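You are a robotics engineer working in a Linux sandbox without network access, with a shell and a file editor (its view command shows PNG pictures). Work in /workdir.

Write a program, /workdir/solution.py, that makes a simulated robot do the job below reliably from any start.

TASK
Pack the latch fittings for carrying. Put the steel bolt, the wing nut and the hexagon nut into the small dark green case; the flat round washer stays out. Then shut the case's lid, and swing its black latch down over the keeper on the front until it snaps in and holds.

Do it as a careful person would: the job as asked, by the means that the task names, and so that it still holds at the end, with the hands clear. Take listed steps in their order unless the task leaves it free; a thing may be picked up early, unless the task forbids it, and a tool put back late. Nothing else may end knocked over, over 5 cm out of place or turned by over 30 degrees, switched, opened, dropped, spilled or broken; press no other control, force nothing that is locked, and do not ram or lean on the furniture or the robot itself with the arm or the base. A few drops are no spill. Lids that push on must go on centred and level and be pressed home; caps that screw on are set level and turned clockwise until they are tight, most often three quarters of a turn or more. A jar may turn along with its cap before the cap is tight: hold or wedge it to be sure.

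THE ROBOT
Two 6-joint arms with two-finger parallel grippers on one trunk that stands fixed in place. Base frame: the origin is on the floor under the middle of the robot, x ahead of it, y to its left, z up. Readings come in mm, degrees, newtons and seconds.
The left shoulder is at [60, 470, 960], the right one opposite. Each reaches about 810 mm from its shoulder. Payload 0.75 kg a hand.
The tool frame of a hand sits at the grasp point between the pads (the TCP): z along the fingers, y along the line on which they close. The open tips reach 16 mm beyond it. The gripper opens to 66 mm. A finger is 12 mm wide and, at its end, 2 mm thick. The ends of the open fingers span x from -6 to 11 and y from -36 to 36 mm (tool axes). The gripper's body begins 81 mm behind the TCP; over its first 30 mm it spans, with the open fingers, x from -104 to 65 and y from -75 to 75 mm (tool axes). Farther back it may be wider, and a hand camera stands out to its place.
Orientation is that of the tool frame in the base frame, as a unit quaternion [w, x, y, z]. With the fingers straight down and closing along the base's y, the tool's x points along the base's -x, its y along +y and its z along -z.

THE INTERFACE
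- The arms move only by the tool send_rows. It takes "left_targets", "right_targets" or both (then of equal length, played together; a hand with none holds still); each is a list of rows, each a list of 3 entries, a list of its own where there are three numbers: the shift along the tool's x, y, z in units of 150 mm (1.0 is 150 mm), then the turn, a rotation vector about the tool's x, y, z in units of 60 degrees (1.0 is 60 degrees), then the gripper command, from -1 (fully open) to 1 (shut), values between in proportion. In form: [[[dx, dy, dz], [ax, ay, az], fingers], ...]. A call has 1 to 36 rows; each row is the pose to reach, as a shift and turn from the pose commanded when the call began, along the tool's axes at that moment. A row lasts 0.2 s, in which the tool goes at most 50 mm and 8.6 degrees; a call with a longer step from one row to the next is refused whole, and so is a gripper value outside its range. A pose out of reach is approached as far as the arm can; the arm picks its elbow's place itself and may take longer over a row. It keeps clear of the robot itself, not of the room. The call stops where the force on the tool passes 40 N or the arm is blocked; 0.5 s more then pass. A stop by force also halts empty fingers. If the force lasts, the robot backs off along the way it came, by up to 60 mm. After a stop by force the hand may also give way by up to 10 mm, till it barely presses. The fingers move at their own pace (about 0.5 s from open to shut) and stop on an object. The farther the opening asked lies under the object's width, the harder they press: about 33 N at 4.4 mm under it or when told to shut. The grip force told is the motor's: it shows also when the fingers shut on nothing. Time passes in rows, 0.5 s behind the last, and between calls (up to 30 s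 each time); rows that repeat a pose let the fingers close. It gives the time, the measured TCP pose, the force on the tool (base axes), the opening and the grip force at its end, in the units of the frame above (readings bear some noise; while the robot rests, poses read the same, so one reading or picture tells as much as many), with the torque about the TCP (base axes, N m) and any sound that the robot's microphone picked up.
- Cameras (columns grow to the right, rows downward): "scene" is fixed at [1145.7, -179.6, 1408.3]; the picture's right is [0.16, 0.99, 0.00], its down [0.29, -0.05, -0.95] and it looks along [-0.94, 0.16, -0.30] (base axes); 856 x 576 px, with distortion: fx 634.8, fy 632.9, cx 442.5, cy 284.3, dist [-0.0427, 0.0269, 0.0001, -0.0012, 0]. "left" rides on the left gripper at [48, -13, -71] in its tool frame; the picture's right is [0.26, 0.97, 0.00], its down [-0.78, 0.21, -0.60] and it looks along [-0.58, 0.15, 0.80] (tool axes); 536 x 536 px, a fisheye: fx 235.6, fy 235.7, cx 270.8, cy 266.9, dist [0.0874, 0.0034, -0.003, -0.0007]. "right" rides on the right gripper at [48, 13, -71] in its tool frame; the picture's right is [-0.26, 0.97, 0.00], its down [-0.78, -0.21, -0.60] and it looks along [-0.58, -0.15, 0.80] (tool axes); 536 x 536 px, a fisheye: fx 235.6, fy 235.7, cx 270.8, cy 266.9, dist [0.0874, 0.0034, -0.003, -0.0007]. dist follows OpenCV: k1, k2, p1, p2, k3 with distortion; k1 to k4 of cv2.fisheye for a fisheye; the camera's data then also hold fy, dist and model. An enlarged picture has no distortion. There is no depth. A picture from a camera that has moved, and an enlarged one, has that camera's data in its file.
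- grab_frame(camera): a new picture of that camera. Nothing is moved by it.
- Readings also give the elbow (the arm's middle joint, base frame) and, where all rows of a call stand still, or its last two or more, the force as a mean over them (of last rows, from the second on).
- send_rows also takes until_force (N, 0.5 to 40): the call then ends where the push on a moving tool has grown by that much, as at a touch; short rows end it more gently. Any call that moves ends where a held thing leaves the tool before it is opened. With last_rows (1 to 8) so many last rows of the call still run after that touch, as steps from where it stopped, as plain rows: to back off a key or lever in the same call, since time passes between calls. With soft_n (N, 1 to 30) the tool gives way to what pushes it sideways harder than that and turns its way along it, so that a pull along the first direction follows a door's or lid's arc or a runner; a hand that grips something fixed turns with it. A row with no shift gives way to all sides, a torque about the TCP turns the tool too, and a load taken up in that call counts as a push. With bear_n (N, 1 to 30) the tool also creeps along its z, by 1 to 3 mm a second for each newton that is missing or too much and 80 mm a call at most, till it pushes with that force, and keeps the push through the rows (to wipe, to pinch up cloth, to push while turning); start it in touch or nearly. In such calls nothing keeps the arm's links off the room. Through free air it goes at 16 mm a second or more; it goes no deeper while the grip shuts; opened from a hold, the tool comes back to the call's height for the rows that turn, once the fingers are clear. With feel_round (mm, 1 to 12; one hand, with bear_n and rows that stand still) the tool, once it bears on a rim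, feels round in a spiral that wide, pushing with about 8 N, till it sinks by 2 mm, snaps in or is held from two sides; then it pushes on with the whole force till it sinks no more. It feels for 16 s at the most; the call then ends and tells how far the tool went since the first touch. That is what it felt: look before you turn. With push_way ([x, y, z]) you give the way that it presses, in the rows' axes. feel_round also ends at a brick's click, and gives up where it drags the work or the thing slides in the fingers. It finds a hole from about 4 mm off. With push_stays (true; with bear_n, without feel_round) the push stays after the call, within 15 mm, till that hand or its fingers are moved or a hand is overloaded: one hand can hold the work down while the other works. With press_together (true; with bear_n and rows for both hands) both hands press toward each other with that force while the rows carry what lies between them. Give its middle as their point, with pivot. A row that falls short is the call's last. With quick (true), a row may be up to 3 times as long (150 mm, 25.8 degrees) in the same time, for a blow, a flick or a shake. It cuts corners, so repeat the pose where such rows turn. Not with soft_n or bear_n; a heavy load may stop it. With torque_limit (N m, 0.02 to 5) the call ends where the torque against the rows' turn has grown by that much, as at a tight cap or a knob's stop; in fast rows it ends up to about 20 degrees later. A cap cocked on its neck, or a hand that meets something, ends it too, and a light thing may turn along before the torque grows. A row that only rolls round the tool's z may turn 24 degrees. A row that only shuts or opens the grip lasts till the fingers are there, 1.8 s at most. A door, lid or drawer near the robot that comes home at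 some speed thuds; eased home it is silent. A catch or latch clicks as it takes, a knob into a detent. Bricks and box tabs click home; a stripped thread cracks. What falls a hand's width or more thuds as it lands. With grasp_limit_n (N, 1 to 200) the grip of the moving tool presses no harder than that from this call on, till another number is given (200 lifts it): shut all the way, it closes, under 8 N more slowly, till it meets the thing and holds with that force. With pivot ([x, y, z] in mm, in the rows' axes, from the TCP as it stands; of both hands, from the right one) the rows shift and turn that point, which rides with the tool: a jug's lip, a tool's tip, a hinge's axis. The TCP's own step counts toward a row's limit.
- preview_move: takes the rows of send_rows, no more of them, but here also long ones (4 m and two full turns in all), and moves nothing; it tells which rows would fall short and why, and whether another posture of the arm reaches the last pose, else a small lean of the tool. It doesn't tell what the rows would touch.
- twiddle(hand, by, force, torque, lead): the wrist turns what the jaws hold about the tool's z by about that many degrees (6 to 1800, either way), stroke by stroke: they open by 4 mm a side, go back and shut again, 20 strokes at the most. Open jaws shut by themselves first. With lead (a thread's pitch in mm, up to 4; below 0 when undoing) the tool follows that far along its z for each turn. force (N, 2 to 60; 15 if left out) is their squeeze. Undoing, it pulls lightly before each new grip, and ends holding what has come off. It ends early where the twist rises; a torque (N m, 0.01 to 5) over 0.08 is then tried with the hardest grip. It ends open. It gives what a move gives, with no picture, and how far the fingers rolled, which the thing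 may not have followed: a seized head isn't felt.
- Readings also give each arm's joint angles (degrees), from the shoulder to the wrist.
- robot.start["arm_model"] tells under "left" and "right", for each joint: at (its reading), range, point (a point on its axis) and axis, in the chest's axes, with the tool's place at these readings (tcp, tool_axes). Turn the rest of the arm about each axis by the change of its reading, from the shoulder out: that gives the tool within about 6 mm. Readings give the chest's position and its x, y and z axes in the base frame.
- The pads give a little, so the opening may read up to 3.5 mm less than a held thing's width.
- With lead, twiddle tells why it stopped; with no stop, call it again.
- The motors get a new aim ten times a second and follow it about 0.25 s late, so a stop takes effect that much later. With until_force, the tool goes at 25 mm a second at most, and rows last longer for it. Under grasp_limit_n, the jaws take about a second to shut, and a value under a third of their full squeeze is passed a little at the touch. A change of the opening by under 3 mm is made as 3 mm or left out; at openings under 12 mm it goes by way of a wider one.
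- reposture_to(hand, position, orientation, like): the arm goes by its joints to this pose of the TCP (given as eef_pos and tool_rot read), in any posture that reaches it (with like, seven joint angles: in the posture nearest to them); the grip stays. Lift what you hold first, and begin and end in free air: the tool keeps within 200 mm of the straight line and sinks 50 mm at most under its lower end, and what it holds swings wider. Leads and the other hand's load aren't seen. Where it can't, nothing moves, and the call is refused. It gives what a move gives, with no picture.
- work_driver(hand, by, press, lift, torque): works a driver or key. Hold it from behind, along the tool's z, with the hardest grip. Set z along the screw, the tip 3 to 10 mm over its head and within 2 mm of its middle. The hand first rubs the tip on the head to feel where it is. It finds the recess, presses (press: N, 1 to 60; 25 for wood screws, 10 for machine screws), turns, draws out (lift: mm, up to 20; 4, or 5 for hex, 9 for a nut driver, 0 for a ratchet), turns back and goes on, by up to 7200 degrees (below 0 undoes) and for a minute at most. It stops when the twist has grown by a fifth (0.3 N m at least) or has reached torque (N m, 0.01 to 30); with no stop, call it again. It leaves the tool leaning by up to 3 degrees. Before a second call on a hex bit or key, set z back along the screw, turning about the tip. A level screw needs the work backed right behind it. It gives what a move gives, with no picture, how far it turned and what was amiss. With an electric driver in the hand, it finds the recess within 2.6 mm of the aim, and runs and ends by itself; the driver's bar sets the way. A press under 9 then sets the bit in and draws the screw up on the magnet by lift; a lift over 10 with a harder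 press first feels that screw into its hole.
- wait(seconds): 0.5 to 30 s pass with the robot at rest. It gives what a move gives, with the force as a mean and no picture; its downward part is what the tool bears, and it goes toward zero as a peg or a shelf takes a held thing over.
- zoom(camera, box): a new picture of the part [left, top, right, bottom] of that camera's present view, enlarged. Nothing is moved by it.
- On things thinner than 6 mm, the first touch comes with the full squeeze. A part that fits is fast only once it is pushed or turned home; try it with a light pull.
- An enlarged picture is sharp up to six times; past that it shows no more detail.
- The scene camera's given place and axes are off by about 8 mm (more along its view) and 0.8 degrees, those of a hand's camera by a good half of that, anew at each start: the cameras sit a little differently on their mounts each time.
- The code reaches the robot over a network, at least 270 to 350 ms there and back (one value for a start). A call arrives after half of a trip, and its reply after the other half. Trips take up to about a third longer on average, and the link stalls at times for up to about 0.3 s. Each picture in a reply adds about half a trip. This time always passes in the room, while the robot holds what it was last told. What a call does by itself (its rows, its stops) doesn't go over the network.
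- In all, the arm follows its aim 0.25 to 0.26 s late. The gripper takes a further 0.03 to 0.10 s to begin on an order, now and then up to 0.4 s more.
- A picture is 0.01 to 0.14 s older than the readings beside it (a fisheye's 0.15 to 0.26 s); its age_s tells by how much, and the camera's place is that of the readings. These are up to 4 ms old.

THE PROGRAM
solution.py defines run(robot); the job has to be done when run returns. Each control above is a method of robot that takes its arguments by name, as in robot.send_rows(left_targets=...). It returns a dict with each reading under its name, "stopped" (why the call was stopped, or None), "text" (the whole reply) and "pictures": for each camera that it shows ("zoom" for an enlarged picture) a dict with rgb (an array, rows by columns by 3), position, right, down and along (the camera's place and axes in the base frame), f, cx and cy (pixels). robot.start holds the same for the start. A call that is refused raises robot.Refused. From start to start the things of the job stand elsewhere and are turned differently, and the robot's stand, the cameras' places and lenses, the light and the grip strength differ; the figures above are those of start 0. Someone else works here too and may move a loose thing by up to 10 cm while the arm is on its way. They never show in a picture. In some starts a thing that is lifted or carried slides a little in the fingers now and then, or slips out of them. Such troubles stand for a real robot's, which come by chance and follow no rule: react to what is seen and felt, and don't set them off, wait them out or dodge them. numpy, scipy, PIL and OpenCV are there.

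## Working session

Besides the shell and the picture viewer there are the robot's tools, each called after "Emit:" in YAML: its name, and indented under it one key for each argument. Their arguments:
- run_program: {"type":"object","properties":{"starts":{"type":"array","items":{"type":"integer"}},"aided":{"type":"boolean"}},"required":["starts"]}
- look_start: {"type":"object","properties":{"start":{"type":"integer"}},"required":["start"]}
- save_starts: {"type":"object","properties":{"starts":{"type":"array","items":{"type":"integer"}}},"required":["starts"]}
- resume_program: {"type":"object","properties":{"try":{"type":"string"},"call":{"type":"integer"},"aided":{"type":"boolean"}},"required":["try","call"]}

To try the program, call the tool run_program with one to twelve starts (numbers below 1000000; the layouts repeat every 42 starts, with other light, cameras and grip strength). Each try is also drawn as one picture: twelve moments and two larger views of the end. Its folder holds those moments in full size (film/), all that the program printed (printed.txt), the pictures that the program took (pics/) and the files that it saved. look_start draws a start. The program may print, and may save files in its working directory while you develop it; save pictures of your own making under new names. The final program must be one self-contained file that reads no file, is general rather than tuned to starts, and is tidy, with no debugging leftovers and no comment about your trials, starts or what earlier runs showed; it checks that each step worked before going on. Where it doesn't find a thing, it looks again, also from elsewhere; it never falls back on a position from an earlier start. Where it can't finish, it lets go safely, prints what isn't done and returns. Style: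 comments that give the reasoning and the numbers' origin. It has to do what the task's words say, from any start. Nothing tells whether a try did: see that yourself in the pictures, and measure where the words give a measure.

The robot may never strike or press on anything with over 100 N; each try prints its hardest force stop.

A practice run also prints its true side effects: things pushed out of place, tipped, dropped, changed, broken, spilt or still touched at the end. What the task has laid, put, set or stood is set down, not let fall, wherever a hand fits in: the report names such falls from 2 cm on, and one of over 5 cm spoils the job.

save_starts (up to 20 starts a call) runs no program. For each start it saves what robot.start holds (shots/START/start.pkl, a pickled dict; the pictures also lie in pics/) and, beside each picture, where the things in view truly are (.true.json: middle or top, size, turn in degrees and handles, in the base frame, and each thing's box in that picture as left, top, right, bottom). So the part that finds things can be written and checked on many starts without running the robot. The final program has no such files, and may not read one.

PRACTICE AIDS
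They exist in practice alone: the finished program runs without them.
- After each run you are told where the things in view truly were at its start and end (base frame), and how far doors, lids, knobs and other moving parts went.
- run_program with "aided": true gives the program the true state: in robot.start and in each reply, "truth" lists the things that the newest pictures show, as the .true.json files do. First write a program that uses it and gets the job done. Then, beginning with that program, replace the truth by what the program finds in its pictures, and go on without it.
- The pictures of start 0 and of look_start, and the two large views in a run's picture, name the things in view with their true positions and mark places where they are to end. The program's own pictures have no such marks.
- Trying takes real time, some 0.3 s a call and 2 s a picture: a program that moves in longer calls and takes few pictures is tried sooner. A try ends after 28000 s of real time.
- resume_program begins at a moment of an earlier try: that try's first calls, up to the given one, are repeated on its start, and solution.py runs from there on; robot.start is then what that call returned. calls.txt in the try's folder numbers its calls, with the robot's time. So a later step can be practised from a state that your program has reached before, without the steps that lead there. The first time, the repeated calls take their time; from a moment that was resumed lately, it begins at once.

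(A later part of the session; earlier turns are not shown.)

```bash
cd /workdir && ls && wc -l src/*.py solution.py && cat dev/build.sh && cat dev/devlog.py dev/full.py && cat dev/verdict.py
```

```text
dev
pics
runs
shots
solution.py
src
start0
   243 src/a_geometry.py
   224 src/b_vision.py
   243 src/b_x_parts.py
   136 src/c_room.py
   177 src/c_x_plan.py
    79 src/c_y_close.py
   216 src/d_robot.py
   407 src/e_job.py
    95 src/f_close.py
    13 src/g_main.py
  1901 solution.py
  3734 total
#!/bin/sh
cd /workdir && cat src/*.py "$@" > solution.py && python -c "import ast;ast.parse(open('solution.py').read())"


import pickle, time, traceback, base64, zlib
np.set_printoptions(linewidth=200, suppress=True, precision=1, legacy='1.25')
LOG=open('notes.txt','w'); REC=None; JOB=None; SNAPS={}
def note(*a):
    print(f"[{len(REC.log)-1} p{REC.pics}]",*a,file=LOG,flush=True)
def snapshot(j):
    P=lambda p:(p.p.tolist(),p.R.tolist()); T=lambda d:{n:(SHAPES.index(p.shape),p.place.tolist()) for n,p in d.items()}
    return dict(mean=j.belief.mean.tolist(),cov=j.belief.covariance.tolist(),lid=j.lid,latch=j.latch,at_work=sorted(j.at_work),loose=T(j.loose),packed=T(j.packed),slid=j.slid.tolist(),
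        fix=[(P(f),s) for f,s in j.fixtures],sounds=list(j.link.sounds),
        arms={h:dict(command=P(a.command),home=P(a.home),last_look=P(a.last_look),mount=P(a.mount),opening=a.opening,command_known=a.command_known,load=a.load.tolist()) for h,a in j.arms.items()})
def restore(robot,S,cls):
    start=dict(robot.start); start['pictures']={h:robot.grab_frame(camera=h)['pictures'][h] for h in SHOULDER}; robot.start=start
    j=cls(robot); j.belief.mean=np.array(S['mean']); j.belief.covariance=np.array(S['cov']); j.lid,j.latch,j.at_work,j.slid=S['lid'],S['latch'],set(S['at_work']),np.array(S['slid'])
    j.loose,j.packed=({n:Part(SHAPES[i],p) for n,(i,p) in S[k].items()} for k in ('loose','packed')); j.fixtures=[(Pose(*f),s) for f,s in S['fix']]; j.link.sounds=S['sounds']
    for h,A in S['arms'].items():
        for k,v in A.items(): setattr(j.arms[h],k,Pose(*v) if k in('command','home','last_look','mount') else np.array(v).reshape(-1,3) if k=='load' else v)
    return j
class Rec:
    """dev only: records calls"""
    def __init__(s, robot):
        global REC; REC=s
        s.r=robot; s.start=robot.start; s.Refused=robot.Refused; s.log=[('start',{},{k:v for k,v in robot.start.items() if k!='pictures'})]; s.known={t['name']:t for t in robot.start.get('truth',[])}; s.pics=0
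    def __getattr__(s, name):
        def call(**kw):
            if JOB: SNAPS[len(s.log)-1]=snapshot(JOB)
            o=getattr(s.r,name)(**kw); s.log.append((name,kw,{k:v for k,v in o.items() if k!='pictures'})); s.pics+=len(o.get('pictures') or {})
            for t in o.get('truth') or []:
                k=s.known.get(t['name'])
                if k and t['name'] in ('small case','bolt','nut','wing nut','washer') and name!='send_rows' and (np.linalg.norm(np.subtract(t['centre'],k['centre']))>2.5): note('   TRUE',t['name'],k['centre'],'->',t['centre'],t['yaw'],t['tilt'])
                if name!='send_rows' or not k: s.known[t['name']]=t
            if name=='send_rows':
                e=extra(o)
                if e or o['stopped']: note('   REPLY',o['stopped'],e)
            return o
        return call
    def state(s):
        T={t['name']:t for t in s.log[-1][2].get('truth') or []}
        c=T.get('small case')
        return f"{c and c['centre']} {c and c['yaw']} t{c and c['tilt']} lid {T.get('small case lid',{}).get('now')} latch {T.get('small case latch',{}).get('now')}" if T else ''
    def save(s):
        pickle.dump(s.log,open('log.pkl','wb')); pickle.dump(SNAPS,open('snaps.pkl','wb')); pickle.dump(FITS,open('fits.pkl','wb'))
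def extra(o):
    known=('clock','left_','right_','chest','left joints','right joints','stopped','stops so far')
    return [l[:150] for l in o['text'].split('\n') if l and not l.startswith(known)]
_fit_case=fit_case; FITS=[]
def fit_case(sight,lid,prior,cov,search):
    f=_fit_case(sight,lid,prior,cov,search)
    FITS.append(dict(pic=REC.pics,rgb=sight.picture.rgb.astype(np.uint8),lens={k:v for k,v in vars(sight.picture).items() if k not in('rgb','told')},reading=(sight.reading.p,sight.reading.R),mount=(sight.mount.p,sight.mount.R),gap=sight.gap,error=sight.error,lid=lid,prior=prior,cov=cov,search=search,truth=dict(REC.known),res=f and (f.found,f.seen,f.params)))
    return f
def experiment(body,snap=None):
    def run(robot):
        global JOB
        robot=Rec(robot); t=time.time()
        JOB=restore(robot,pickle.loads(zlib.decompress(base64.b64decode(snap))),Closer) if snap else Closer(robot)
        try: body(JOB,robot)
        except Exception: note(traceback.format_exc()); print('EXC')
        SNAPS[len(robot.log)-1]=snapshot(JOB)
        print(list(JOB.packed),JOB.link.sounds,len(robot.log),robot.pics,round(time.time()-t)); robot.save()
    return run
_run=run
def body(job,robot):
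    try:
        for step in (job.survey,job.pack_all,job.shut_lid,job.latch_lid): step()
    except Unfinished as e: note('UNFINISHED',e); print('UNFINISHED',e)
    job.use()
run=experiment(body)
import pickle,sys,glob,numpy as np
for d in sorted(glob.glob(f'/workdir/runs/{sys.argv[1]}_*')):
    L=pickle.load(open(d+'/log.pkl','rb')); rel={}; first={}; case=None; maxf=0
    for n,kw,o in L:
        T={t['name']:t for t in o.get('truth') or []}
        for k,t in T.items(): first.setdefault(k,t)
        case=T.get('small case',case)
        for k in ('bolt','wing nut','nut','washer'):
            if k in T and case:
                a=np.radians(case['yaw']+90); v=np.subtract(T[k]['centre'],case['centre'])
                rel[k]=(int(v[0]*np.cos(a)+v[1]*np.sin(a)),int(-v[0]*np.sin(a)+v[1]*np.cos(a)),int(T[k]['centre'][2]-921))
                if k=='washer': w=np.linalg.norm(np.subtract(T[k]['centre'],first[k]['centre']))
    inside=all(k in rel and abs(rel[k][0])<60 and abs(rel[k][1])<70 and rel[k][2]<30 for k in ('bolt','wing nut','nut'))
    N=open(d+'/notes.txt').read()
    print(d.split('_')[-1],'IN' if inside else 'OUT?',[rel.get(k) for k in ('bolt','wing nut','nut')],'case moved',round(np.linalg.norm(np.subtract(case['centre'],first['small case']['centre']))),round(case['yaw']-first['small case']['yaw']),'washer',round(w),'slides',N.count(' wall '),'drops',N.count('DROPPED'),'sweeps',N.count(' sweep '),'latch',N.count('] latch '),'thud',N.count('thud'),'exam',N.count('examine'),'calls',len(L))
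```

```bash
cd /workdir && cat src/d_robot.py src/g_main.py
```

```text
# ---------------------------------------------------------------------------
# The robot: what is believed about its errors, and how its arms are moved
# ---------------------------------------------------------------------------

class Belief:
    """A Kalman filter for the case's place and for the error in each arm's readings.

    An arm's error is taken as fixed offsets of its joints plus a remainder at the tool, which drifts
    as the arm moves. State: the case (x, y, yaw), then per arm 6 offsets and 6 for the remainder.
    """
    FIRST = {"left": 3, "right": 15}

    def __init__(self):
        arm = [0.7, 1.2, 1.2, 2, 2, 3] + [4, 4, 4, 0.6, 0.6, 0.6]      # gives the stated 2 to 6 degrees
        self.mean = np.r_[450.0, 0, 0, np.zeros(24)]
        self.covariance = np.diag(np.r_[300, 300, 30, arm, arm] ** 2.0)

    @property
    def case(self):
        return Pose.on_board(self.mean[:3])

    def selector(self, hand, reading):
        """The map from the state to this reading's error (6) and the case's place (3)."""
        first, H = self.FIRST[hand], np.zeros((9, len(self.mean)))
        H[:6, first:first + 6] = joint_jacobian(hand, inverse(hand, reading)[0])
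        H[:6, first + 6:first + 12] = np.eye(6)
        H[6:, :3] = np.eye(3)
        return H

    def error(self, hand, reading):
        return self.selector(hand, reading)[:6] @ self.mean

    def loosen_arm(self, hand, share):
        # Between looks 250 mm apart the remainder changes by about 3 mm and half a degree: that is a share of 1.
        index = self.FIRST[hand] + 6 + np.arange(6)
        self.covariance[index, index] += share * np.array([3, 3, 3, 0.5, 0.5, 0.5]) ** 2

    def loosen_case(self, shift, yaw):
        self.covariance[[0, 1, 2], [0, 1, 2]] += np.array([shift, shift, yaw], float) ** 2

    def absorb(self, H, mean, covariance):
        """Takes over a fit that began from this belief's prior for H @ state."""
        prior = H @ self.covariance @ H.T
        gain = self.covariance @ H.T @ np.linalg.inv(prior)
        self.mean = self.mean + gain @ (mean - H @ self.mean)
        self.covariance = self.covariance - gain @ (prior - covariance) @ gain.T
        self.covariance = (self.covariance + self.covariance.T) / 2


class Link:
    """The connection to the robot; it keeps the newest readings and the sounds heard so far."""

    def __init__(self, robot):
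        self.robot, self.readings, self.sounds = robot, robot.start, []

    def send(self, commands, **options):
        """One call that plays commanded poses, given by arm. Tells why it ended early, or None."""
        rows = {arm.hand + "_targets": [arm.row(pose) for pose in poses] for arm, poses in commands.items()}
        self.readings = self.robot.send_rows(**rows, **options)
        if self.readings.get("heard"):
            self.sounds.append(str(self.readings["heard"]))
        why = self.readings["stopped"] or ("out of reach" if "out of reach" in self.readings["text"] else None)
        for arm, poses in commands.items():     # after a stop the robot holds about where it has got to
            arm.command, arm.command_known = (arm.reading, False) if why else (poses[-1], arm.command_known)
        return why


def dead_band(q):
    """The least and most by which the joints' commands can lead them (degrees) before they slip.
    Measured in free air; the shoulder's band is widest, and grows with the weight that it holds out."""
    out = 306 * np.sin(np.radians(q[1] + 11.3)) + 300 * np.sin(np.radians(q[1] + q[2]))
    return (np.array([-0.15, -0.2 - 0.0038 * out, -0.3, -0.15, -0.45, -0.1]),
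            np.array([0.15, 1.05 - 0.0025 * out, 0.4, 0.15, 0.1, 0.1]))


class Arm:
    """One arm. Poses given to it are true poses; it allows for the believed error of its readings
    and for the friction in its soft joints. Moves return why they ended early, or None."""
    JOINT_ENDS = np.array([[-170, -100, 27, -172, -100, -173], [170, 68, 175, 172, 125, 173]])
    STIFFNESS = np.array([2.8, 2.8, 4, 1.5, 2, 1])      # N m for each degree by which a command leads its joint

    def __init__(self, link, belief, hand):
        self.link, self.belief, self.hand = link, belief, hand
        self.side = 1 if hand == "left" else -1
        self.command = self.home = self.last_look = self.reading
        self.command_known = True
        self.lens = Picture(link.robot.start["pictures"][hand])
        self.mount = self.reading.inverse() @ self.lens.told
        self.opening, self.load = FULL_GAP, np.zeros((0, 3))      # load: the points of a held part, in the tool's frame

    @property
    def reading(self):
        w, x, y, z = self.link.readings[self.hand + "_tool_rot"]
        return Pose(self.link.readings[self.hand + "_eef_pos"], Rotation.from_quat([x, y, z, w]).as_matrix())

    @property
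    def pose(self):
        return self.reading.nudged(self.belief.error(self.hand, self.reading))

    @property
    def gap(self):
        return self.link.readings[self.hand + "_finger_gap"]

    @property
    def dropped(self):
        """Whether the part that the hand should hold has slipped out. Empty fingers read 0; a wing nut
        that has turned in them and hangs by a wing still reads about 2 mm."""
        return len(self.load) > 0 and self.gap < 0.7

    def angles(self, pose):
        return inverse(self.hand, pose)[0]

    def aim(self, pose):
        """The reading at which the tool truly has this pose."""
        aim = pose
        for _ in range(2):
            aim = pose.nudged(-self.belief.error(self.hand, aim))
        return aim

    def row(self, command):
        step = self.command.inverse() @ command
        return [(step.p / 150).tolist(), (turn_between(np.eye(3), step.R) / 60).tolist(), 1 - 2 * self.opening / FULL_GAP]

    def play(self, commands, **options):
        """Sends commanded poses as rows, split to stay within 50 mm and 8.6 degrees a row and 36 rows a call."""
        queue = []
        for start, end in zip([self.command] + commands, commands):
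            twist = start.twist_to(end)
            parts = int(max(np.linalg.norm(twist[:3]) / 47, np.linalg.norm(twist[3:]) / 8)) + 1
            queue += [start.nudged(twist * (i + 1) / parts) for i in range(parts)]
        while queue:
            # A rotation vector folds over at half a turn, so a call ends before that.
            near = [np.linalg.norm(turn_between(self.command.R, pose.R)) < 150 for pose in queue[:36]]
            count = near.index(False) if False in near else len(near)
            if why := self.link.send({self: queue[:count]}, **options):
                return why
            queue = queue[count:]
        return None

    def follow(self, aims, rest=0, **options):
        """Leads the readings through these poses: where a joint turns back, its command is taken
        briskly across the dead band. A lead found beyond the band is kept for a short way."""
        last = self.angles(self.reading)
        lead = self.angles(self.command) - last
        excess = lead - np.clip(lead, *dead_band(last))
        commands = []
        for q in map(self.angles, aims):
            excess *= np.exp(-np.abs(q - last) / 10)
            low, high = dead_band(q)
            lead = np.clip(lead + 8 * (q - last), low + np.minimum(excess, 0), high + np.maximum(excess, 0))
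            commands.append(forward(self.hand, np.clip(q + lead, *self.JOINT_ENDS))[0])
            last = q
        self.lead = lead
        return self.play(commands + commands[-1:] * rest, **options)

    def glide(self, pose, speed=60, rest=1, **options):
        """A straight move with a soft start and end; `speed` is its mean in mm/s."""
        start = self.reading
        twist = start.twist_to(self.aim(pose))
        count = int(np.ceil(max(np.linalg.norm(twist[:3]) / (0.2 * speed), np.linalg.norm(twist[3:]) / 4, 1)))
        return self.follow([start.nudged(share * twist) for share in eased(count)], rest, **options)

    def settle(self, pose, tolerance=2.0):
        """Takes up what the joints have trailed."""
        for _ in range(3):
            if np.linalg.norm(self.pose.out(TIP) - pose.out(TIP)) < tolerance or self.glide(pose):
                break

    def travel(self, goal, room, stride=42):
        """A move through free air round what stands on the board."""
        for _ in range(3):      # with the arm stretched, friction alone can read as a force that stops it
            points = np.concatenate([hand_points(self.gap), hand_points(self.opening), self.load])
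            stations = route(self.hand, self.pose, goal, points, room)
            why = self.follow(joint_path(self.hand, [self.reading] + [self.aim(pose) for pose in stations[1:]], stride), 1)
            if not why or self.dropped:
                break
        if not why and not self.command_known:      # after a free move the joints trail by what the model says
            self.command, self.command_known = forward(self.hand, self.angles(self.reading) + self.lead)[0], True
        return why

    def pressing(self, shifts, forces):
        """Commands that carry the tool by these shifts while its joints, as springs, press with these forces."""
        start, commands = self.reading, []
        last = self.angles(start)
        lead = np.clip(self.angles(self.command) - last, *dead_band(last))
        for shift, force in zip(shifts, forces):
            q = self.angles(start.shifted(shift))
            lead = np.clip(lead + 8 * (q - last), *dead_band(q))
            torques = np.degrees(joint_jacobian(self.hand, q)[:3]).T @ force / 1000
            commands.append(forward(self.hand, q + lead + torques / self.STIFFNESS)[0])
            last = q
        return commands

    def set_opening(self, opening, **options):
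        self.opening, self.load = float(np.clip(opening, 0, FULL_GAP)), np.zeros((0, 3))
        self.play([self.command] * 3, **options)

    def sight(self, picture):
        moved = np.linalg.norm(self.last_look.twist_to(self.reading) * [1, 1, 1, 3, 3, 3])
        self.belief.loosen_arm(self.hand, min(1.0, 0.02 + moved / 250))
        self.last_look = self.reading
        H = self.belief.selector(self.hand, self.reading)[:6]
        return Sight(picture, self.reading, self.mount, self.gap, H @ self.belief.mean, H @ self.belief.covariance @ H.T)

    def look(self):
        return self.sight(Picture(self.link.robot.grab_frame(camera=self.hand)["pictures"][self.hand]))

    def zoom(self, point, radius):
        """An enlarged picture of what lies within `radius` mm of a point."""
        seen = (self.pose @ self.mount).into(point)
        half = int(np.clip(radius * self.lens.focal[0] / np.linalg.norm(seen), 45, 200))    # 45 px is the sixfold limit
        left, top = np.clip(self.lens.pixels(seen) - half, 0, self.lens.size - 2 * half).astype(int).tolist()
        reply = self.link.robot.zoom(camera=self.hand, box=[left, top, left + 2 * half, top + 2 * half])
        return self.sight(Picture(reply["pictures"]["zoom"]))


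def run(robot):
    job = Closer(robot)
    steps = [("finding the things", job.survey), ("packing the fittings", job.pack_all),
             ("shutting the lid", job.shut_lid), ("snapping the latch in", job.latch_lid)]
    try:
        while steps:
            steps[0][1]()
            del steps[0]
    except (Unfinished, robot.Refused) as trouble:
        print(f"Stopped, since {trouble}. Not done: {', '.join(name for name, _ in steps)}.")
    job.use()       # a step that ends early has laid down what it held; the hands go back to their rest
```

```bash
cd /workdir && cat src/e_job.py
```

```text
# ---------------------------------------------------------------------------
# The job
# ---------------------------------------------------------------------------

FITTINGS = ("bolt", "wing nut", "nut")      # the largest first, while the case has the most room


class Unfinished(Exception):
    """The job can't go on; the message says why."""


class Bench:
    """What is known about the things on the board, and the ways of looking at them."""

    def __init__(self, robot):
        self.link, self.belief = Link(robot), Belief()
        self.arms = {hand: Arm(self.link, self.belief, hand) for hand in SHOULDER}
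        self.at_work = set()                        # the hands that are away from their rest
        self.fixtures = []                          # blocks beside the board, known once the case is found
        self.lid, self.latch = LID_OPEN, LATCH_OPEN
        self.loose, self.packed = {}, {}            # parts by name: on the board, and in the case's frame
        self.nearest_x = np.inf                     # the board reaches at least this near, for a part lay there

    @property
    def case(self):
        return self.belief.case

    @property
    def case_place(self):
        return self.belief.mean[:3].copy()

    @property
    def missing(self):
        return [name for name in FITTINGS if name not in self.loose and name not in self.packed]

    def room(self, but=None):
        parts = [part.block for part in self.loose.values() if part.name != but]
        return Room(self.case, self.lid, self.latch, parts + self.fixtures)

    def use(self, *hands):
        """The first of these arms; any other goes back to its rest, out of the way."""
        for hand in sorted(self.at_work - set(hands)):
            self.arms[hand].travel(self.arms[hand].home, self.room())
        self.at_work = set(hands)
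        return self.arms[hands[0]] if hands else None

    def see_case(self, arm, sight=None, lids=()):
        """Corrects the belief from a picture, and tells whether the case was made out in it. It is
        sought where it should be, then a little beside that and, from far enough off, anywhere, since
        someone may have moved it. Of the angles in `lids`, the one that fits best is taken as the lid's."""
        sight = sight or arm.look()
        self.belief.loosen_case(1, 0.5)
        H = self.belief.selector(arm.hand, arm.reading)
        stages = [(0, 0, 12), (25, 8, 30)] if self.fixtures else []        # mm, degrees, the most surprise
        if sight.camera().p[2] > BOARD_Z + 300:
            stages.append((100, 20, 40))
        for moved, turned, most_surprise in stages:
            covariance = H @ self.belief.covariance @ H.T + np.diag(np.r_[np.zeros(6), moved, moved, turned] ** 2)
            fits = {lid: fit_case(sight, lid, H @ self.belief.mean, covariance, search=moved > 50) for lid in lids or [self.lid]}
            lid, fit = max(fits.items(), key=lambda entry: entry[1].found * entry[1].share if entry[1] else 0)
            note("case", arm.hand, moved, [(k, f.found, f.seen) for k, f in fits.items() if f], fit and fit.found and (round(fit.surprise), fit.params - H @ self.belief.mean))
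            # A right fit finds over 60 % of the outline in the picture, a wrong one under 45 %.
            if fit and fit.found >= 60 and fit.share > 0.55 and fit.surprise < most_surprise:
                self.belief.loosen_case(moved, turned)
                self.belief.absorb(H, fit.params, fit.covariance)
                sight.error, sight.covariance, self.lid = fit.params[:6], fit.covariance[:6, :6], lid
                self.fixtures = self.fixtures or [(Pose(self.case.p, np.eye(3)), BENCH_TOOLS)]
                return True
        return False

    def find_case(self, arm, lids=()):
        """Seeks the case from high up, turning the hand if it doesn't show."""
        for swing in (0, -30, 30):
            arm.travel(overview(arm.hand, swing), self.room())
            if self.see_case(arm, lids=lids):
                return True
        return False

    def check_case(self, arm, lids=()):
        """A look at the case from where the hand is, else from a little farther off, else from high up."""
        if self.see_case(arm, lids=lids):
            return
        arm.travel(drawn_back(arm.hand, arm.pose, 80), self.room())
        if not self.see_case(arm, lids=lids) and not self.find_case(arm, lids):
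            raise Unfinished("the case is no longer to be seen")

    def case_stays(self, arm):
        """A last look before touching the case: whether it still stands where it was."""
        believed = self.case_place
        return self.see_case(arm) and np.linalg.norm(self.case_place - believed) < 10

    def approach(self, arm, pose):
        """Brings a hand to a pose in the case's frame and checks the case's place from there. False if
        the hand has lost its load, or the case has been moved so that what was planned no longer holds."""
        planned = self.case_place
        arm.travel(self.case @ pose, self.room())
        if arm.dropped:
            return False
        self.check_case(arm)
        if np.linalg.norm(self.case_place - planned) > 20:
            return False
        if np.linalg.norm(arm.pose.p - self.case.out(pose.p)) > 30:
            arm.travel(self.case @ pose, self.room())
        return not arm.dropped and np.linalg.norm(arm.pose.p - self.case.out(pose.p)) < 30

    def seat_camera(self, arm):
        """Learns how the camera sits on the hand, with the fingertips before the board beside the case."""
        fits = []
        for ahead, aside in ((-60, 230), (0, 190), (50, 240)):
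            spot = np.array([min(self.case.p[0], 400) + ahead, np.clip(self.case.p[1] + arm.side * aside, -380, 310), BOARD_Z])
            R = pointing(bearing(arm.hand, spot), 15)
            arm.travel(at_tip(spot - 100 * R @ unit(TIP - arm.mount.p), R), self.room())
            sight = arm.look()
            fits.append(fit_mount(sight.picture, arm.mount, arm.gap))
            note("mount", arm.hand, fits[-1].params, fits[-1].found, fits[-1].seen)
            if fits[-1].share > 0.9:
                break
        best = max(fits, key=lambda fit: fit.found)
        if best.share > 0.7:
            arm.mount = arm.mount.nudged(best.params)
            self.belief.loosen_arm(arm.hand, 2)     # what was learnt so far took the camera's error for the arm's
        self.see_case(arm, arm.sight(sight.picture))

    def examine(self, arm, spot, expected=None):
        """Enlarges a spot of the board and notes the fittings there. Of two sightings of one fitting the
        more exact one holds; if they are far apart, the surer one."""
        found = recognise(arm.zoom([*spot[:2], BOARD_Z + 5], 62), spot[:2], 28, expected)
        note("examine", arm.hand, spot[:2], [(part.name, part.shape.toppled, round(part.score, 1), part.place, round(part.doubt)) for part in found])
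        for part in found:
            earlier = self.loose.setdefault(part.name, part)
            same = np.linalg.norm((part.place - earlier.place)[:2]) < 90
            if part.doubt < earlier.doubt if same else part.score > earlier.score:
                self.loose[part.name] = part
            self.nearest_x = min(self.nearest_x, part.place[0] + 2 * part.doubt)
        return found

    def scan(self, arm, sight, most=7):
        """Examines the marks on the board that a wide picture shows, until all parts are known beyond doubt."""
        known = []
        for spot in BoardMap(sight, self.case, self.lid).marks():
            doubtful = any(part.score < Match.SURE + 0.7 for part in self.loose.values())
            if most == 0 or not (self.missing or doubtful or "washer" not in self.loose):
                break
            if all(part.distance(spot) > 15 for part in known + list(self.loose.values())):
                known += self.examine(arm, spot)
                most -= 1

    def view_of(self, points):
        """The better hand's viewpoint for some points in the case's frame."""
        views = [Viewpoint(hand, arm.mount, self.case.out(points), self.room()) for hand, arm in self.arms.items()]
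        return min(views, key=lambda view: view.cost)

    def lookouts(self, thorough):
        """Hands and poses to search from: the overviews, then views of what the case hides."""
        for hand in SHOULDER:
            yield hand, overview(hand)
        if thorough:
            for x, y in ((115, 0), (0, 115), (0, -115), (-110, 0), (170, 130), (170, -130), (230, 0)):
                if (view := self.view_of([[x, y, 5]])).possible:
                    yield view.hand, view.pose
            for hand in SHOULDER:
                for swing in (-35, 35):
                    yield hand, overview(hand, swing)

    def look_from(self, hand, pose):
        arm = self.use(hand)
        arm.opening = FULL_GAP
        arm.travel(pose, self.room())
        sight = arm.look()
        self.see_case(arm, sight)
        return arm, sight

    def search(self, thorough):
        """Looks over the board until no fitting is missing."""
        lookouts = self.lookouts(thorough)
        while self.missing and (lookout := next(lookouts, None)):
            self.scan(*self.look_from(*lookout))

    def look_inside(self):
        """The fittings that show on the case's floor, by name and in the case's frame."""
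        view = self.view_of(grid([-25, 35], [-40, 40], [6]))
        if not view.possible:
            return {}
        arm, _ = self.look_from(view.hand, view.pose)
        found = recognise(arm.zoom(self.case.out([5, 0, 5]), 80), self.case.p[:2], 55, on_board=False)
        places = [self.case.inverse() @ part.frame for part in found]
        note("inside", [(part.name, part.shape.toppled, round(part.score, 1), place.p[:2]) for part, place in zip(found, places)])
        return {part.name: Part(part.shape, [*place.p[:2], yaw_of(place.R)]) for part, place in zip(found, places)
                if part.name in FITTINGS and block_distance(place.p, CAVITY) < 0}

    def survey(self):
        """The first look round, in which each hand also learns its camera's seat."""
        if not any(self.find_case(self.use(hand)) for hand in ("right", "left")):
            raise Unfinished("the case was not found")
        for hand in ("right", "left"):
            self.scan(*self.look_from(hand, overview(hand)))
            self.seat_camera(self.arms[hand])
        self.search(thorough=True)


class Packer(Bench):
    """Puts the fittings into the case."""

    def __init__(self, robot):
        super().__init__(robot)
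        self.slid = np.zeros(3)     # how far the hands have moved the case from where it stood
        self.slipped = set()        # the fittings that fell from the fingers near the case

    def pack_all(self):
        """Packs what lies on the board, checks the result and packs whatever that check turns up."""
        try:
            self.pack_loose()
            self.take_stock()
            self.pack_loose()
        finally:
            self.restore_case()
        if outside := [name for name in FITTINGS if name not in self.packed]:
            raise Unfinished("not in the case: " + ", ".join(outside))

    def pack_loose(self):
        """Up to five attempts at each fitting that isn't known to be in the case."""
        for name in FITTINGS:
            for _ in range(5):
                if name in self.missing:
                    self.search(thorough=True)
                if name not in self.loose:
                    break
                self.pack(name)

    def take_stock(self):
        """Checks the case's contents. A fitting that was let go inside but doesn't show may lie against
        another; it counts as packed unless it turns up on the board."""
        released, self.packed = self.packed, self.look_inside()
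        self.search(thorough=not self.slipped.isdisjoint(self.missing))
        self.packed = {**released, **self.packed}

    def pack(self, name):
        """One attempt. What it changes is noted in `loose` and `packed`."""
        grasp = self.choose_grasp(name)
        grasp = grasp and self.pick(grasp)
        if grasp:
            arm = self.arms[grasp.hand]
            try:
                self.set_down(arm, grasp)
            finally:
                if len(arm.load):
                    self.give_up(arm, grasp)

    def choose_grasp(self, name):
        """The easier hand's grasp. Where neither hand can well both take the part and reach into the
        case, or the part lies under the open lid, the case is slid to a better place first."""
        for may_slide in (True, False):
            grasps = [Grasp(hand, self.loose[name], self.room(but=name)).choose() for hand in SHOULDER]
            cost, grasp = min(((g.cost + stretch_cost(g.hand, self.case), g) for g in grasps), key=lambda entry: entry[0])
            note("grasp", name, grasp.hand, round(cost, 1), grasp.values, round(grasp.free), round(grasp.slack))
            if not may_slide or cost < 4.2:
                break
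            # The case stays on the board if it comes 45 mm nearer than it stood, or as near as a part lay.
            least_x = min(self.case_place[0] - self.slid[0] - 45, self.nearest_x + 10)
            slides = [Slide(g, self.case_place, list(self.loose.values()), least_x) for g in grasps if g.free > 0]
            slide = min(slides, key=lambda slide: slide.cost, default=None)
            if not slide or slide.cost > cost - 1:
                break
            if not self.slide(slide.place - self.case_place):
                return None
        return grasp if grasp.possible else None

    def slide(self, change):
        """Slides the open case by its side wall. Tells whether it got hold of it."""
        arm = self.use(slide_cost(self.case_place, self.case_place + change, self.loose.values())[1])
        grip = wall_grip(arm.hand)
        above = grip.shifted(-55 * grip.R[:, 2])
        arm.opening = WALL_OPENING
        if not self.approach(arm, above):
            return False
        start = self.case_place
        arm.settle(self.case @ above)
        arm.glide(self.case @ grip)
        arm.set_opening(0, grasp_limit_n=15)        # ample for the light case, and kind to its plastic
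        note("wall", arm.gap, change, (arm.pose.p - self.case.out(grip.p)))
        held = arm.gap > 1.5 and np.linalg.norm(arm.pose.p - self.case.out(grip.p)) < 15
        if held:
            steps = int(np.linalg.norm(change * [1, 1, 2]) / 7) + 3
            arm.follow([arm.aim(Pose.on_board(start + share * change) @ grip) for share in eased(steps)], rest=1)
            dragged = arm.pose @ grip.inverse()
            self.belief.mean[:3] = [*dragged.p[:2], yaw_of(dragged.R)]
            self.slid += self.case_place - start
        self.belief.loosen_case(6, 4)
        arm.set_opening(WALL_OPENING, grasp_limit_n=200)
        arm.glide(self.case @ above)
        believed = self.case_place
        self.check_case(arm)
        if held and np.linalg.norm(self.case_place - believed) < 30:      # more would be someone else's doing
            self.slid += self.case_place - believed
        note("slid", self.slid)
        return held

    def restore_case(self):
        """Slides the case back to about where it stood."""
        for _ in range(3):
            if np.linalg.norm(self.slid * [1, 1, 1.5]) < 24:
                return
            start, parts = self.case_place, self.loose.values()

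            def cost(off):
                return slide_cost(start, start - self.slid + off, parts)[0] + (np.linalg.norm(off * [1, 1, 2]) / 28) ** 4

            self.slide(cheapest(cost, [(-22, 22), (-22, 22), (-8, 8)], tries=60) - self.slid)

    def look_for(self, arm, part):
        """A close look at a part, where it should be and then round there. None if it is gone."""
        del self.loose[part.name]
        for match in self.examine(arm, part.place, part.shape):
            if match.name == part.name:
                H = self.belief.selector(arm.hand, arm.reading)[:6]
                self.belief.absorb(H, match.fit.params[:6], match.fit.covariance[:6, :6])
                return match
        self.scan(arm, arm.look(), most=4)
        return self.loose.get(part.name)

    def pick(self, grasp):
        """Takes a part from the board. Gives the grasp as it was made, or None."""
        arm, name = self.use(grasp.hand), grasp.part.name
        for _ in range(4):
            arm.opening = grasp.opening
            arm.travel(grasp.before, self.room())
            part = self.look_for(arm, grasp.part)
            if not part or np.linalg.norm(part.place[:2] - grasp.part.place[:2]) > 40:
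                return None
            grasp = Grasp(arm.hand, part, self.room(but=name)).choose(grasp)
            if not grasp.possible:
                return None
            if np.linalg.norm(arm.pose.twist_to(grasp.before) * [1, 1, 1, 2, 2, 2]) < 25:
                break
        else:
            return None
        arm.opening = grasp.opening
        arm.settle(grasp.before)
        self.touch_down(arm, grasp.pose)
        if abs(grasp.pose.R[2, 1]) > 0.08:      # on a slope the lower fingertip rises as it closes
            arm.set_opening(part.shape.width + 7)
            self.touch_down(arm, grasp.pose)
        arm.set_opening(0)
        note("gripped", name, arm.gap)
        if not 0.45 * part.shape.width < arm.gap < 20:      # all three are narrower than the washer
            arm.set_opening(grasp.opening)
            arm.glide(grasp.before)
            return None
        del self.loose[name]
        self.packed.pop(name, None)
        arm.load = grasp.held.out(part.shape.points)
        arm.glide(grasp.before)
        return grasp

    @staticmethod
    def touch_down(arm, pose):
        """Lowers the fingertips until the board stops them; the soft arm then presses with a few newtons."""
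        for depth in (5, 10, 15):
            arm.glide(pose.shifted(-depth * UP), 45)
            note("  touch", depth, pose.R.T @ (arm.pose.p - pose.p), (arm.pose.p - pose.p)[2].round(1))
            if arm.pose.p[2] > pose.p[2] - depth + 3:
                break

    def set_down(self, arm, grasp):
        """Sets the held part down on the case's floor, if it can."""
        for _ in range(3):
            if arm.dropped:
                return
            placing = Placing(grasp, self.room(), list(self.packed.values()), len(self.packed) < len(FITTINGS) - 1)
            note("placing", round(placing.cost, 1), np.array([placing.free, placing.slack, placing.fall, placing.apart]), placing.rest.place)
            if not placing.possible:
                return
            if not self.approach(arm, placing.entry):
                continue
            entry, pose = self.case @ placing.entry, self.case @ placing.pose
            arm.settle(entry)
            arm.glide(pose)
            arm.settle(pose, 3)
            note("  down", arm.pose.p - pose.p, arm.gap)
            # A hand that something has stopped higher up would let the part fall too far.
            if arm.dropped or arm.pose.p[2] - pose.p[2] + placing.fall < 42:
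                arm.set_opening(max(placing.opening, arm.gap + 8))
                self.packed[grasp.part.name] = placing.rest
                note("packed", grasp.part.name)
            arm.glide(entry)
            if not len(arm.load):
                return

    def give_up(self, arm, grasp):
        """Lays a part back where it was taken. If it has slipped out, looks round for it instead."""
        if not arm.dropped:
            arm.travel(grasp.before, self.room())
        if arm.dropped:
            under = self.case.into(arm.pose.out(TIP))
            note("DROPPED", grasp.part.name, under)
            if block_distance(under, CAVITY) < 40:      # the hand stops a little beyond where it fell
                self.packed[grasp.part.name] = Part(grasp.part.shape, [*np.clip(under[:2], -40, 40), 0])
                self.slipped.add(grasp.part.name)
            arm.set_opening(grasp.opening)
            self.scan(arm, arm.look(), most=3)
        else:
            self.touch_down(arm, grasp.pose)
            self.loose[grasp.part.name] = grasp.part
            arm.set_opening(grasp.opening)
            arm.glide(grasp.before)
```

```bash
cd /workdir && cat src/f_close.py
```

```text
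class Closer(Packer):
    """Shuts the case and latches it."""

    @property
    def latched(self):
        return self.lid == 0 and any("click" in sound for sound in self.link.sounds)

    def shut_lid(self):
        for _ in range(5):
            sweep = min((LidSweep(hand, self.case) for hand in SHOULDER), key=lambda sweep: sweep.cost)
            note("sweep", sweep.hand, round(sweep.cost, 1), round(sweep.free), round(sweep.slack), sweep.values)
            if sweep.possible:
                self.sweep_lid(sweep)
            if self.lid == 0:
                return
        raise Unfinished("the lid would not shut")

    def sweep_lid(self, sweep):
        arm = self.use(sweep.hand)
        arm.opening = FULL_GAP
        if not self.approach(arm, sweep.pose(LID_OPEN, 70)):
            return
        before = self.case @ sweep.pose(LID_OPEN, 70)
        arm.glide(self.case @ sweep.pose(LID_OPEN))
        if not self.case_stays(arm):
            arm.glide(before)
            return
        arm.settle(self.case @ sweep.pose(LID_OPEN), 3)
        arm.set_opening(sweep.OPENING)
        # The lid hangs on the lower finger and lands some 7 degrees early; it is eased home at 2 degrees a second.
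        for angles in (np.r_[LID_OPEN - 2:21:-3, 20:13:-1.5], np.r_[13:1:-0.4, 1:-2.5:-1]):
            arm.follow([arm.aim(self.case @ sweep.pose(lid)) for lid in angles])
        arm.glide(self.case @ sweep.pose(-2, 80), 50)
        self.check_case(arm, lids=(0, LID_OPEN))       # by its weight the lid rests at one end or the other

    def latch_lid(self):
        self.link.sounds.clear()
        for _ in range(5):
            plans = [(Backing(hand, self.case), LatchPush(other, self.case))
                     for hand, other in (("left", "right"), ("right", "left"))]
            backing, push = min(plans, key=lambda plan: plan[0].cost + plan[1].cost)
            note("latch", backing.hand, [(round(p.cost, 1), round(p.free), round(p.slack)) for p in (backing, push)])
            if backing.possible and push.possible:
                self.snap(backing, push)
            if self.latched:
                return
        raise Unfinished("the latch did not click")

    def snap(self, backing, push):
        """One hand backs the case while the other swings the latch down and presses it in."""
        backer, pusher = self.use(backing.hand), self.arms[push.hand]
        backer.opening, pusher.opening = FULL_GAP, 0
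        if not self.approach(backer, backing.pose(12, 110)):
            return
        backer.glide(self.case @ backing.pose(12))
        backer.settle(self.case @ backing.pose(5), 3)
        self.use(backing.hand, push.hand)
        if self.approach(pusher, push.pose(LATCH_OPEN, 15).shifted([-50, 0, 15])):
            pusher.glide(self.case @ push.pose(LATCH_OPEN, 8))
            if self.case_stays(pusher):
                # The latch swings freely until its hook meets the keeper, at 6 degrees.
                pusher.settle(self.case @ push.pose(LATCH_OPEN, 4), 3)
                pusher.follow([pusher.aim(self.case @ push.pose(latch)) for latch in np.arange(LATCH_OPEN, 7, -4)], rest=1)
                self.latch = 0
                self.squeeze(pusher, backer)
            pusher.glide(pusher.pose.shifted(self.case.R @ [-45, 0, 10]))
        backer.glide(backer.pose.shifted(12 * self.case.R[:, 0]))
        backer.glide(backer.pose.shifted(self.case.R @ [0, 80 * backer.side, 40]))
        self.use()

    def squeeze(self, pusher, backer):
        """Presses from both sides, ever harder, until the latch clicks. A catch takes up to 25 N, and of
        the force asked for some three quarters arrive. Once friction holds the tips, they also pull the
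        latch down, and at last slide to its very edge. Both hands creep toward the pusher's side
        meanwhile, which keeps the joints' friction in a known direction and its reading low."""
        inward, aside, rows = self.case.R[:, 0], self.case.R[:, 1] * pusher.side, np.arange(44)
        forces, pulls = np.interp(rows, [3, 31], [0, 36]), np.interp(rows, [12, 31, 43], [0, 7, 18])
        shifts = np.outer(0.4 * (rows + 1), aside)
        ramps = {pusher: pusher.pressing(shifts, np.outer(forces + 2, inward) - np.outer(pulls, UP)),
                 backer: backer.pressing(shifts, np.outer(0.9 * forces, -inward - 0.2 * UP))}
        span = (backer.pose.p - pusher.pose.p) @ inward
        for done in range(0, len(forces), 4):
            closed_in = span - (backer.pose.p - pusher.pose.p) @ inward
            if self.latched or closed_in > 24:      # hands that close in so far haven't the latch between them
                break
            why = self.link.send({arm: ramp[done:done + 4] for arm, ramp in ramps.items()})
            note("  squeeze", round(forces[done + 3]), *[(self.case.into(a.pose.out(TIP)).round(), np.round(self.link.readings[a.hand + "_ft_force"])) for a in ramps], REC.state())
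            if why:
                return
        # Both let up together, or the one left pressing would shove the case away.
        slack = {arm: arm.command.twist_to(arm.pressing([np.zeros(3)], [np.zeros(3)])[0]) for arm in ramps}
        self.link.send({arm: [arm.command.nudged(share * twist) for share in eased(6)] for arm, twist in slack.items()})
        note("  released", *[(self.case.into(a.pose.out(TIP)).round(), np.round(self.link.readings[a.hand + "_ft_force"])) for a in ramps], REC.state())
```

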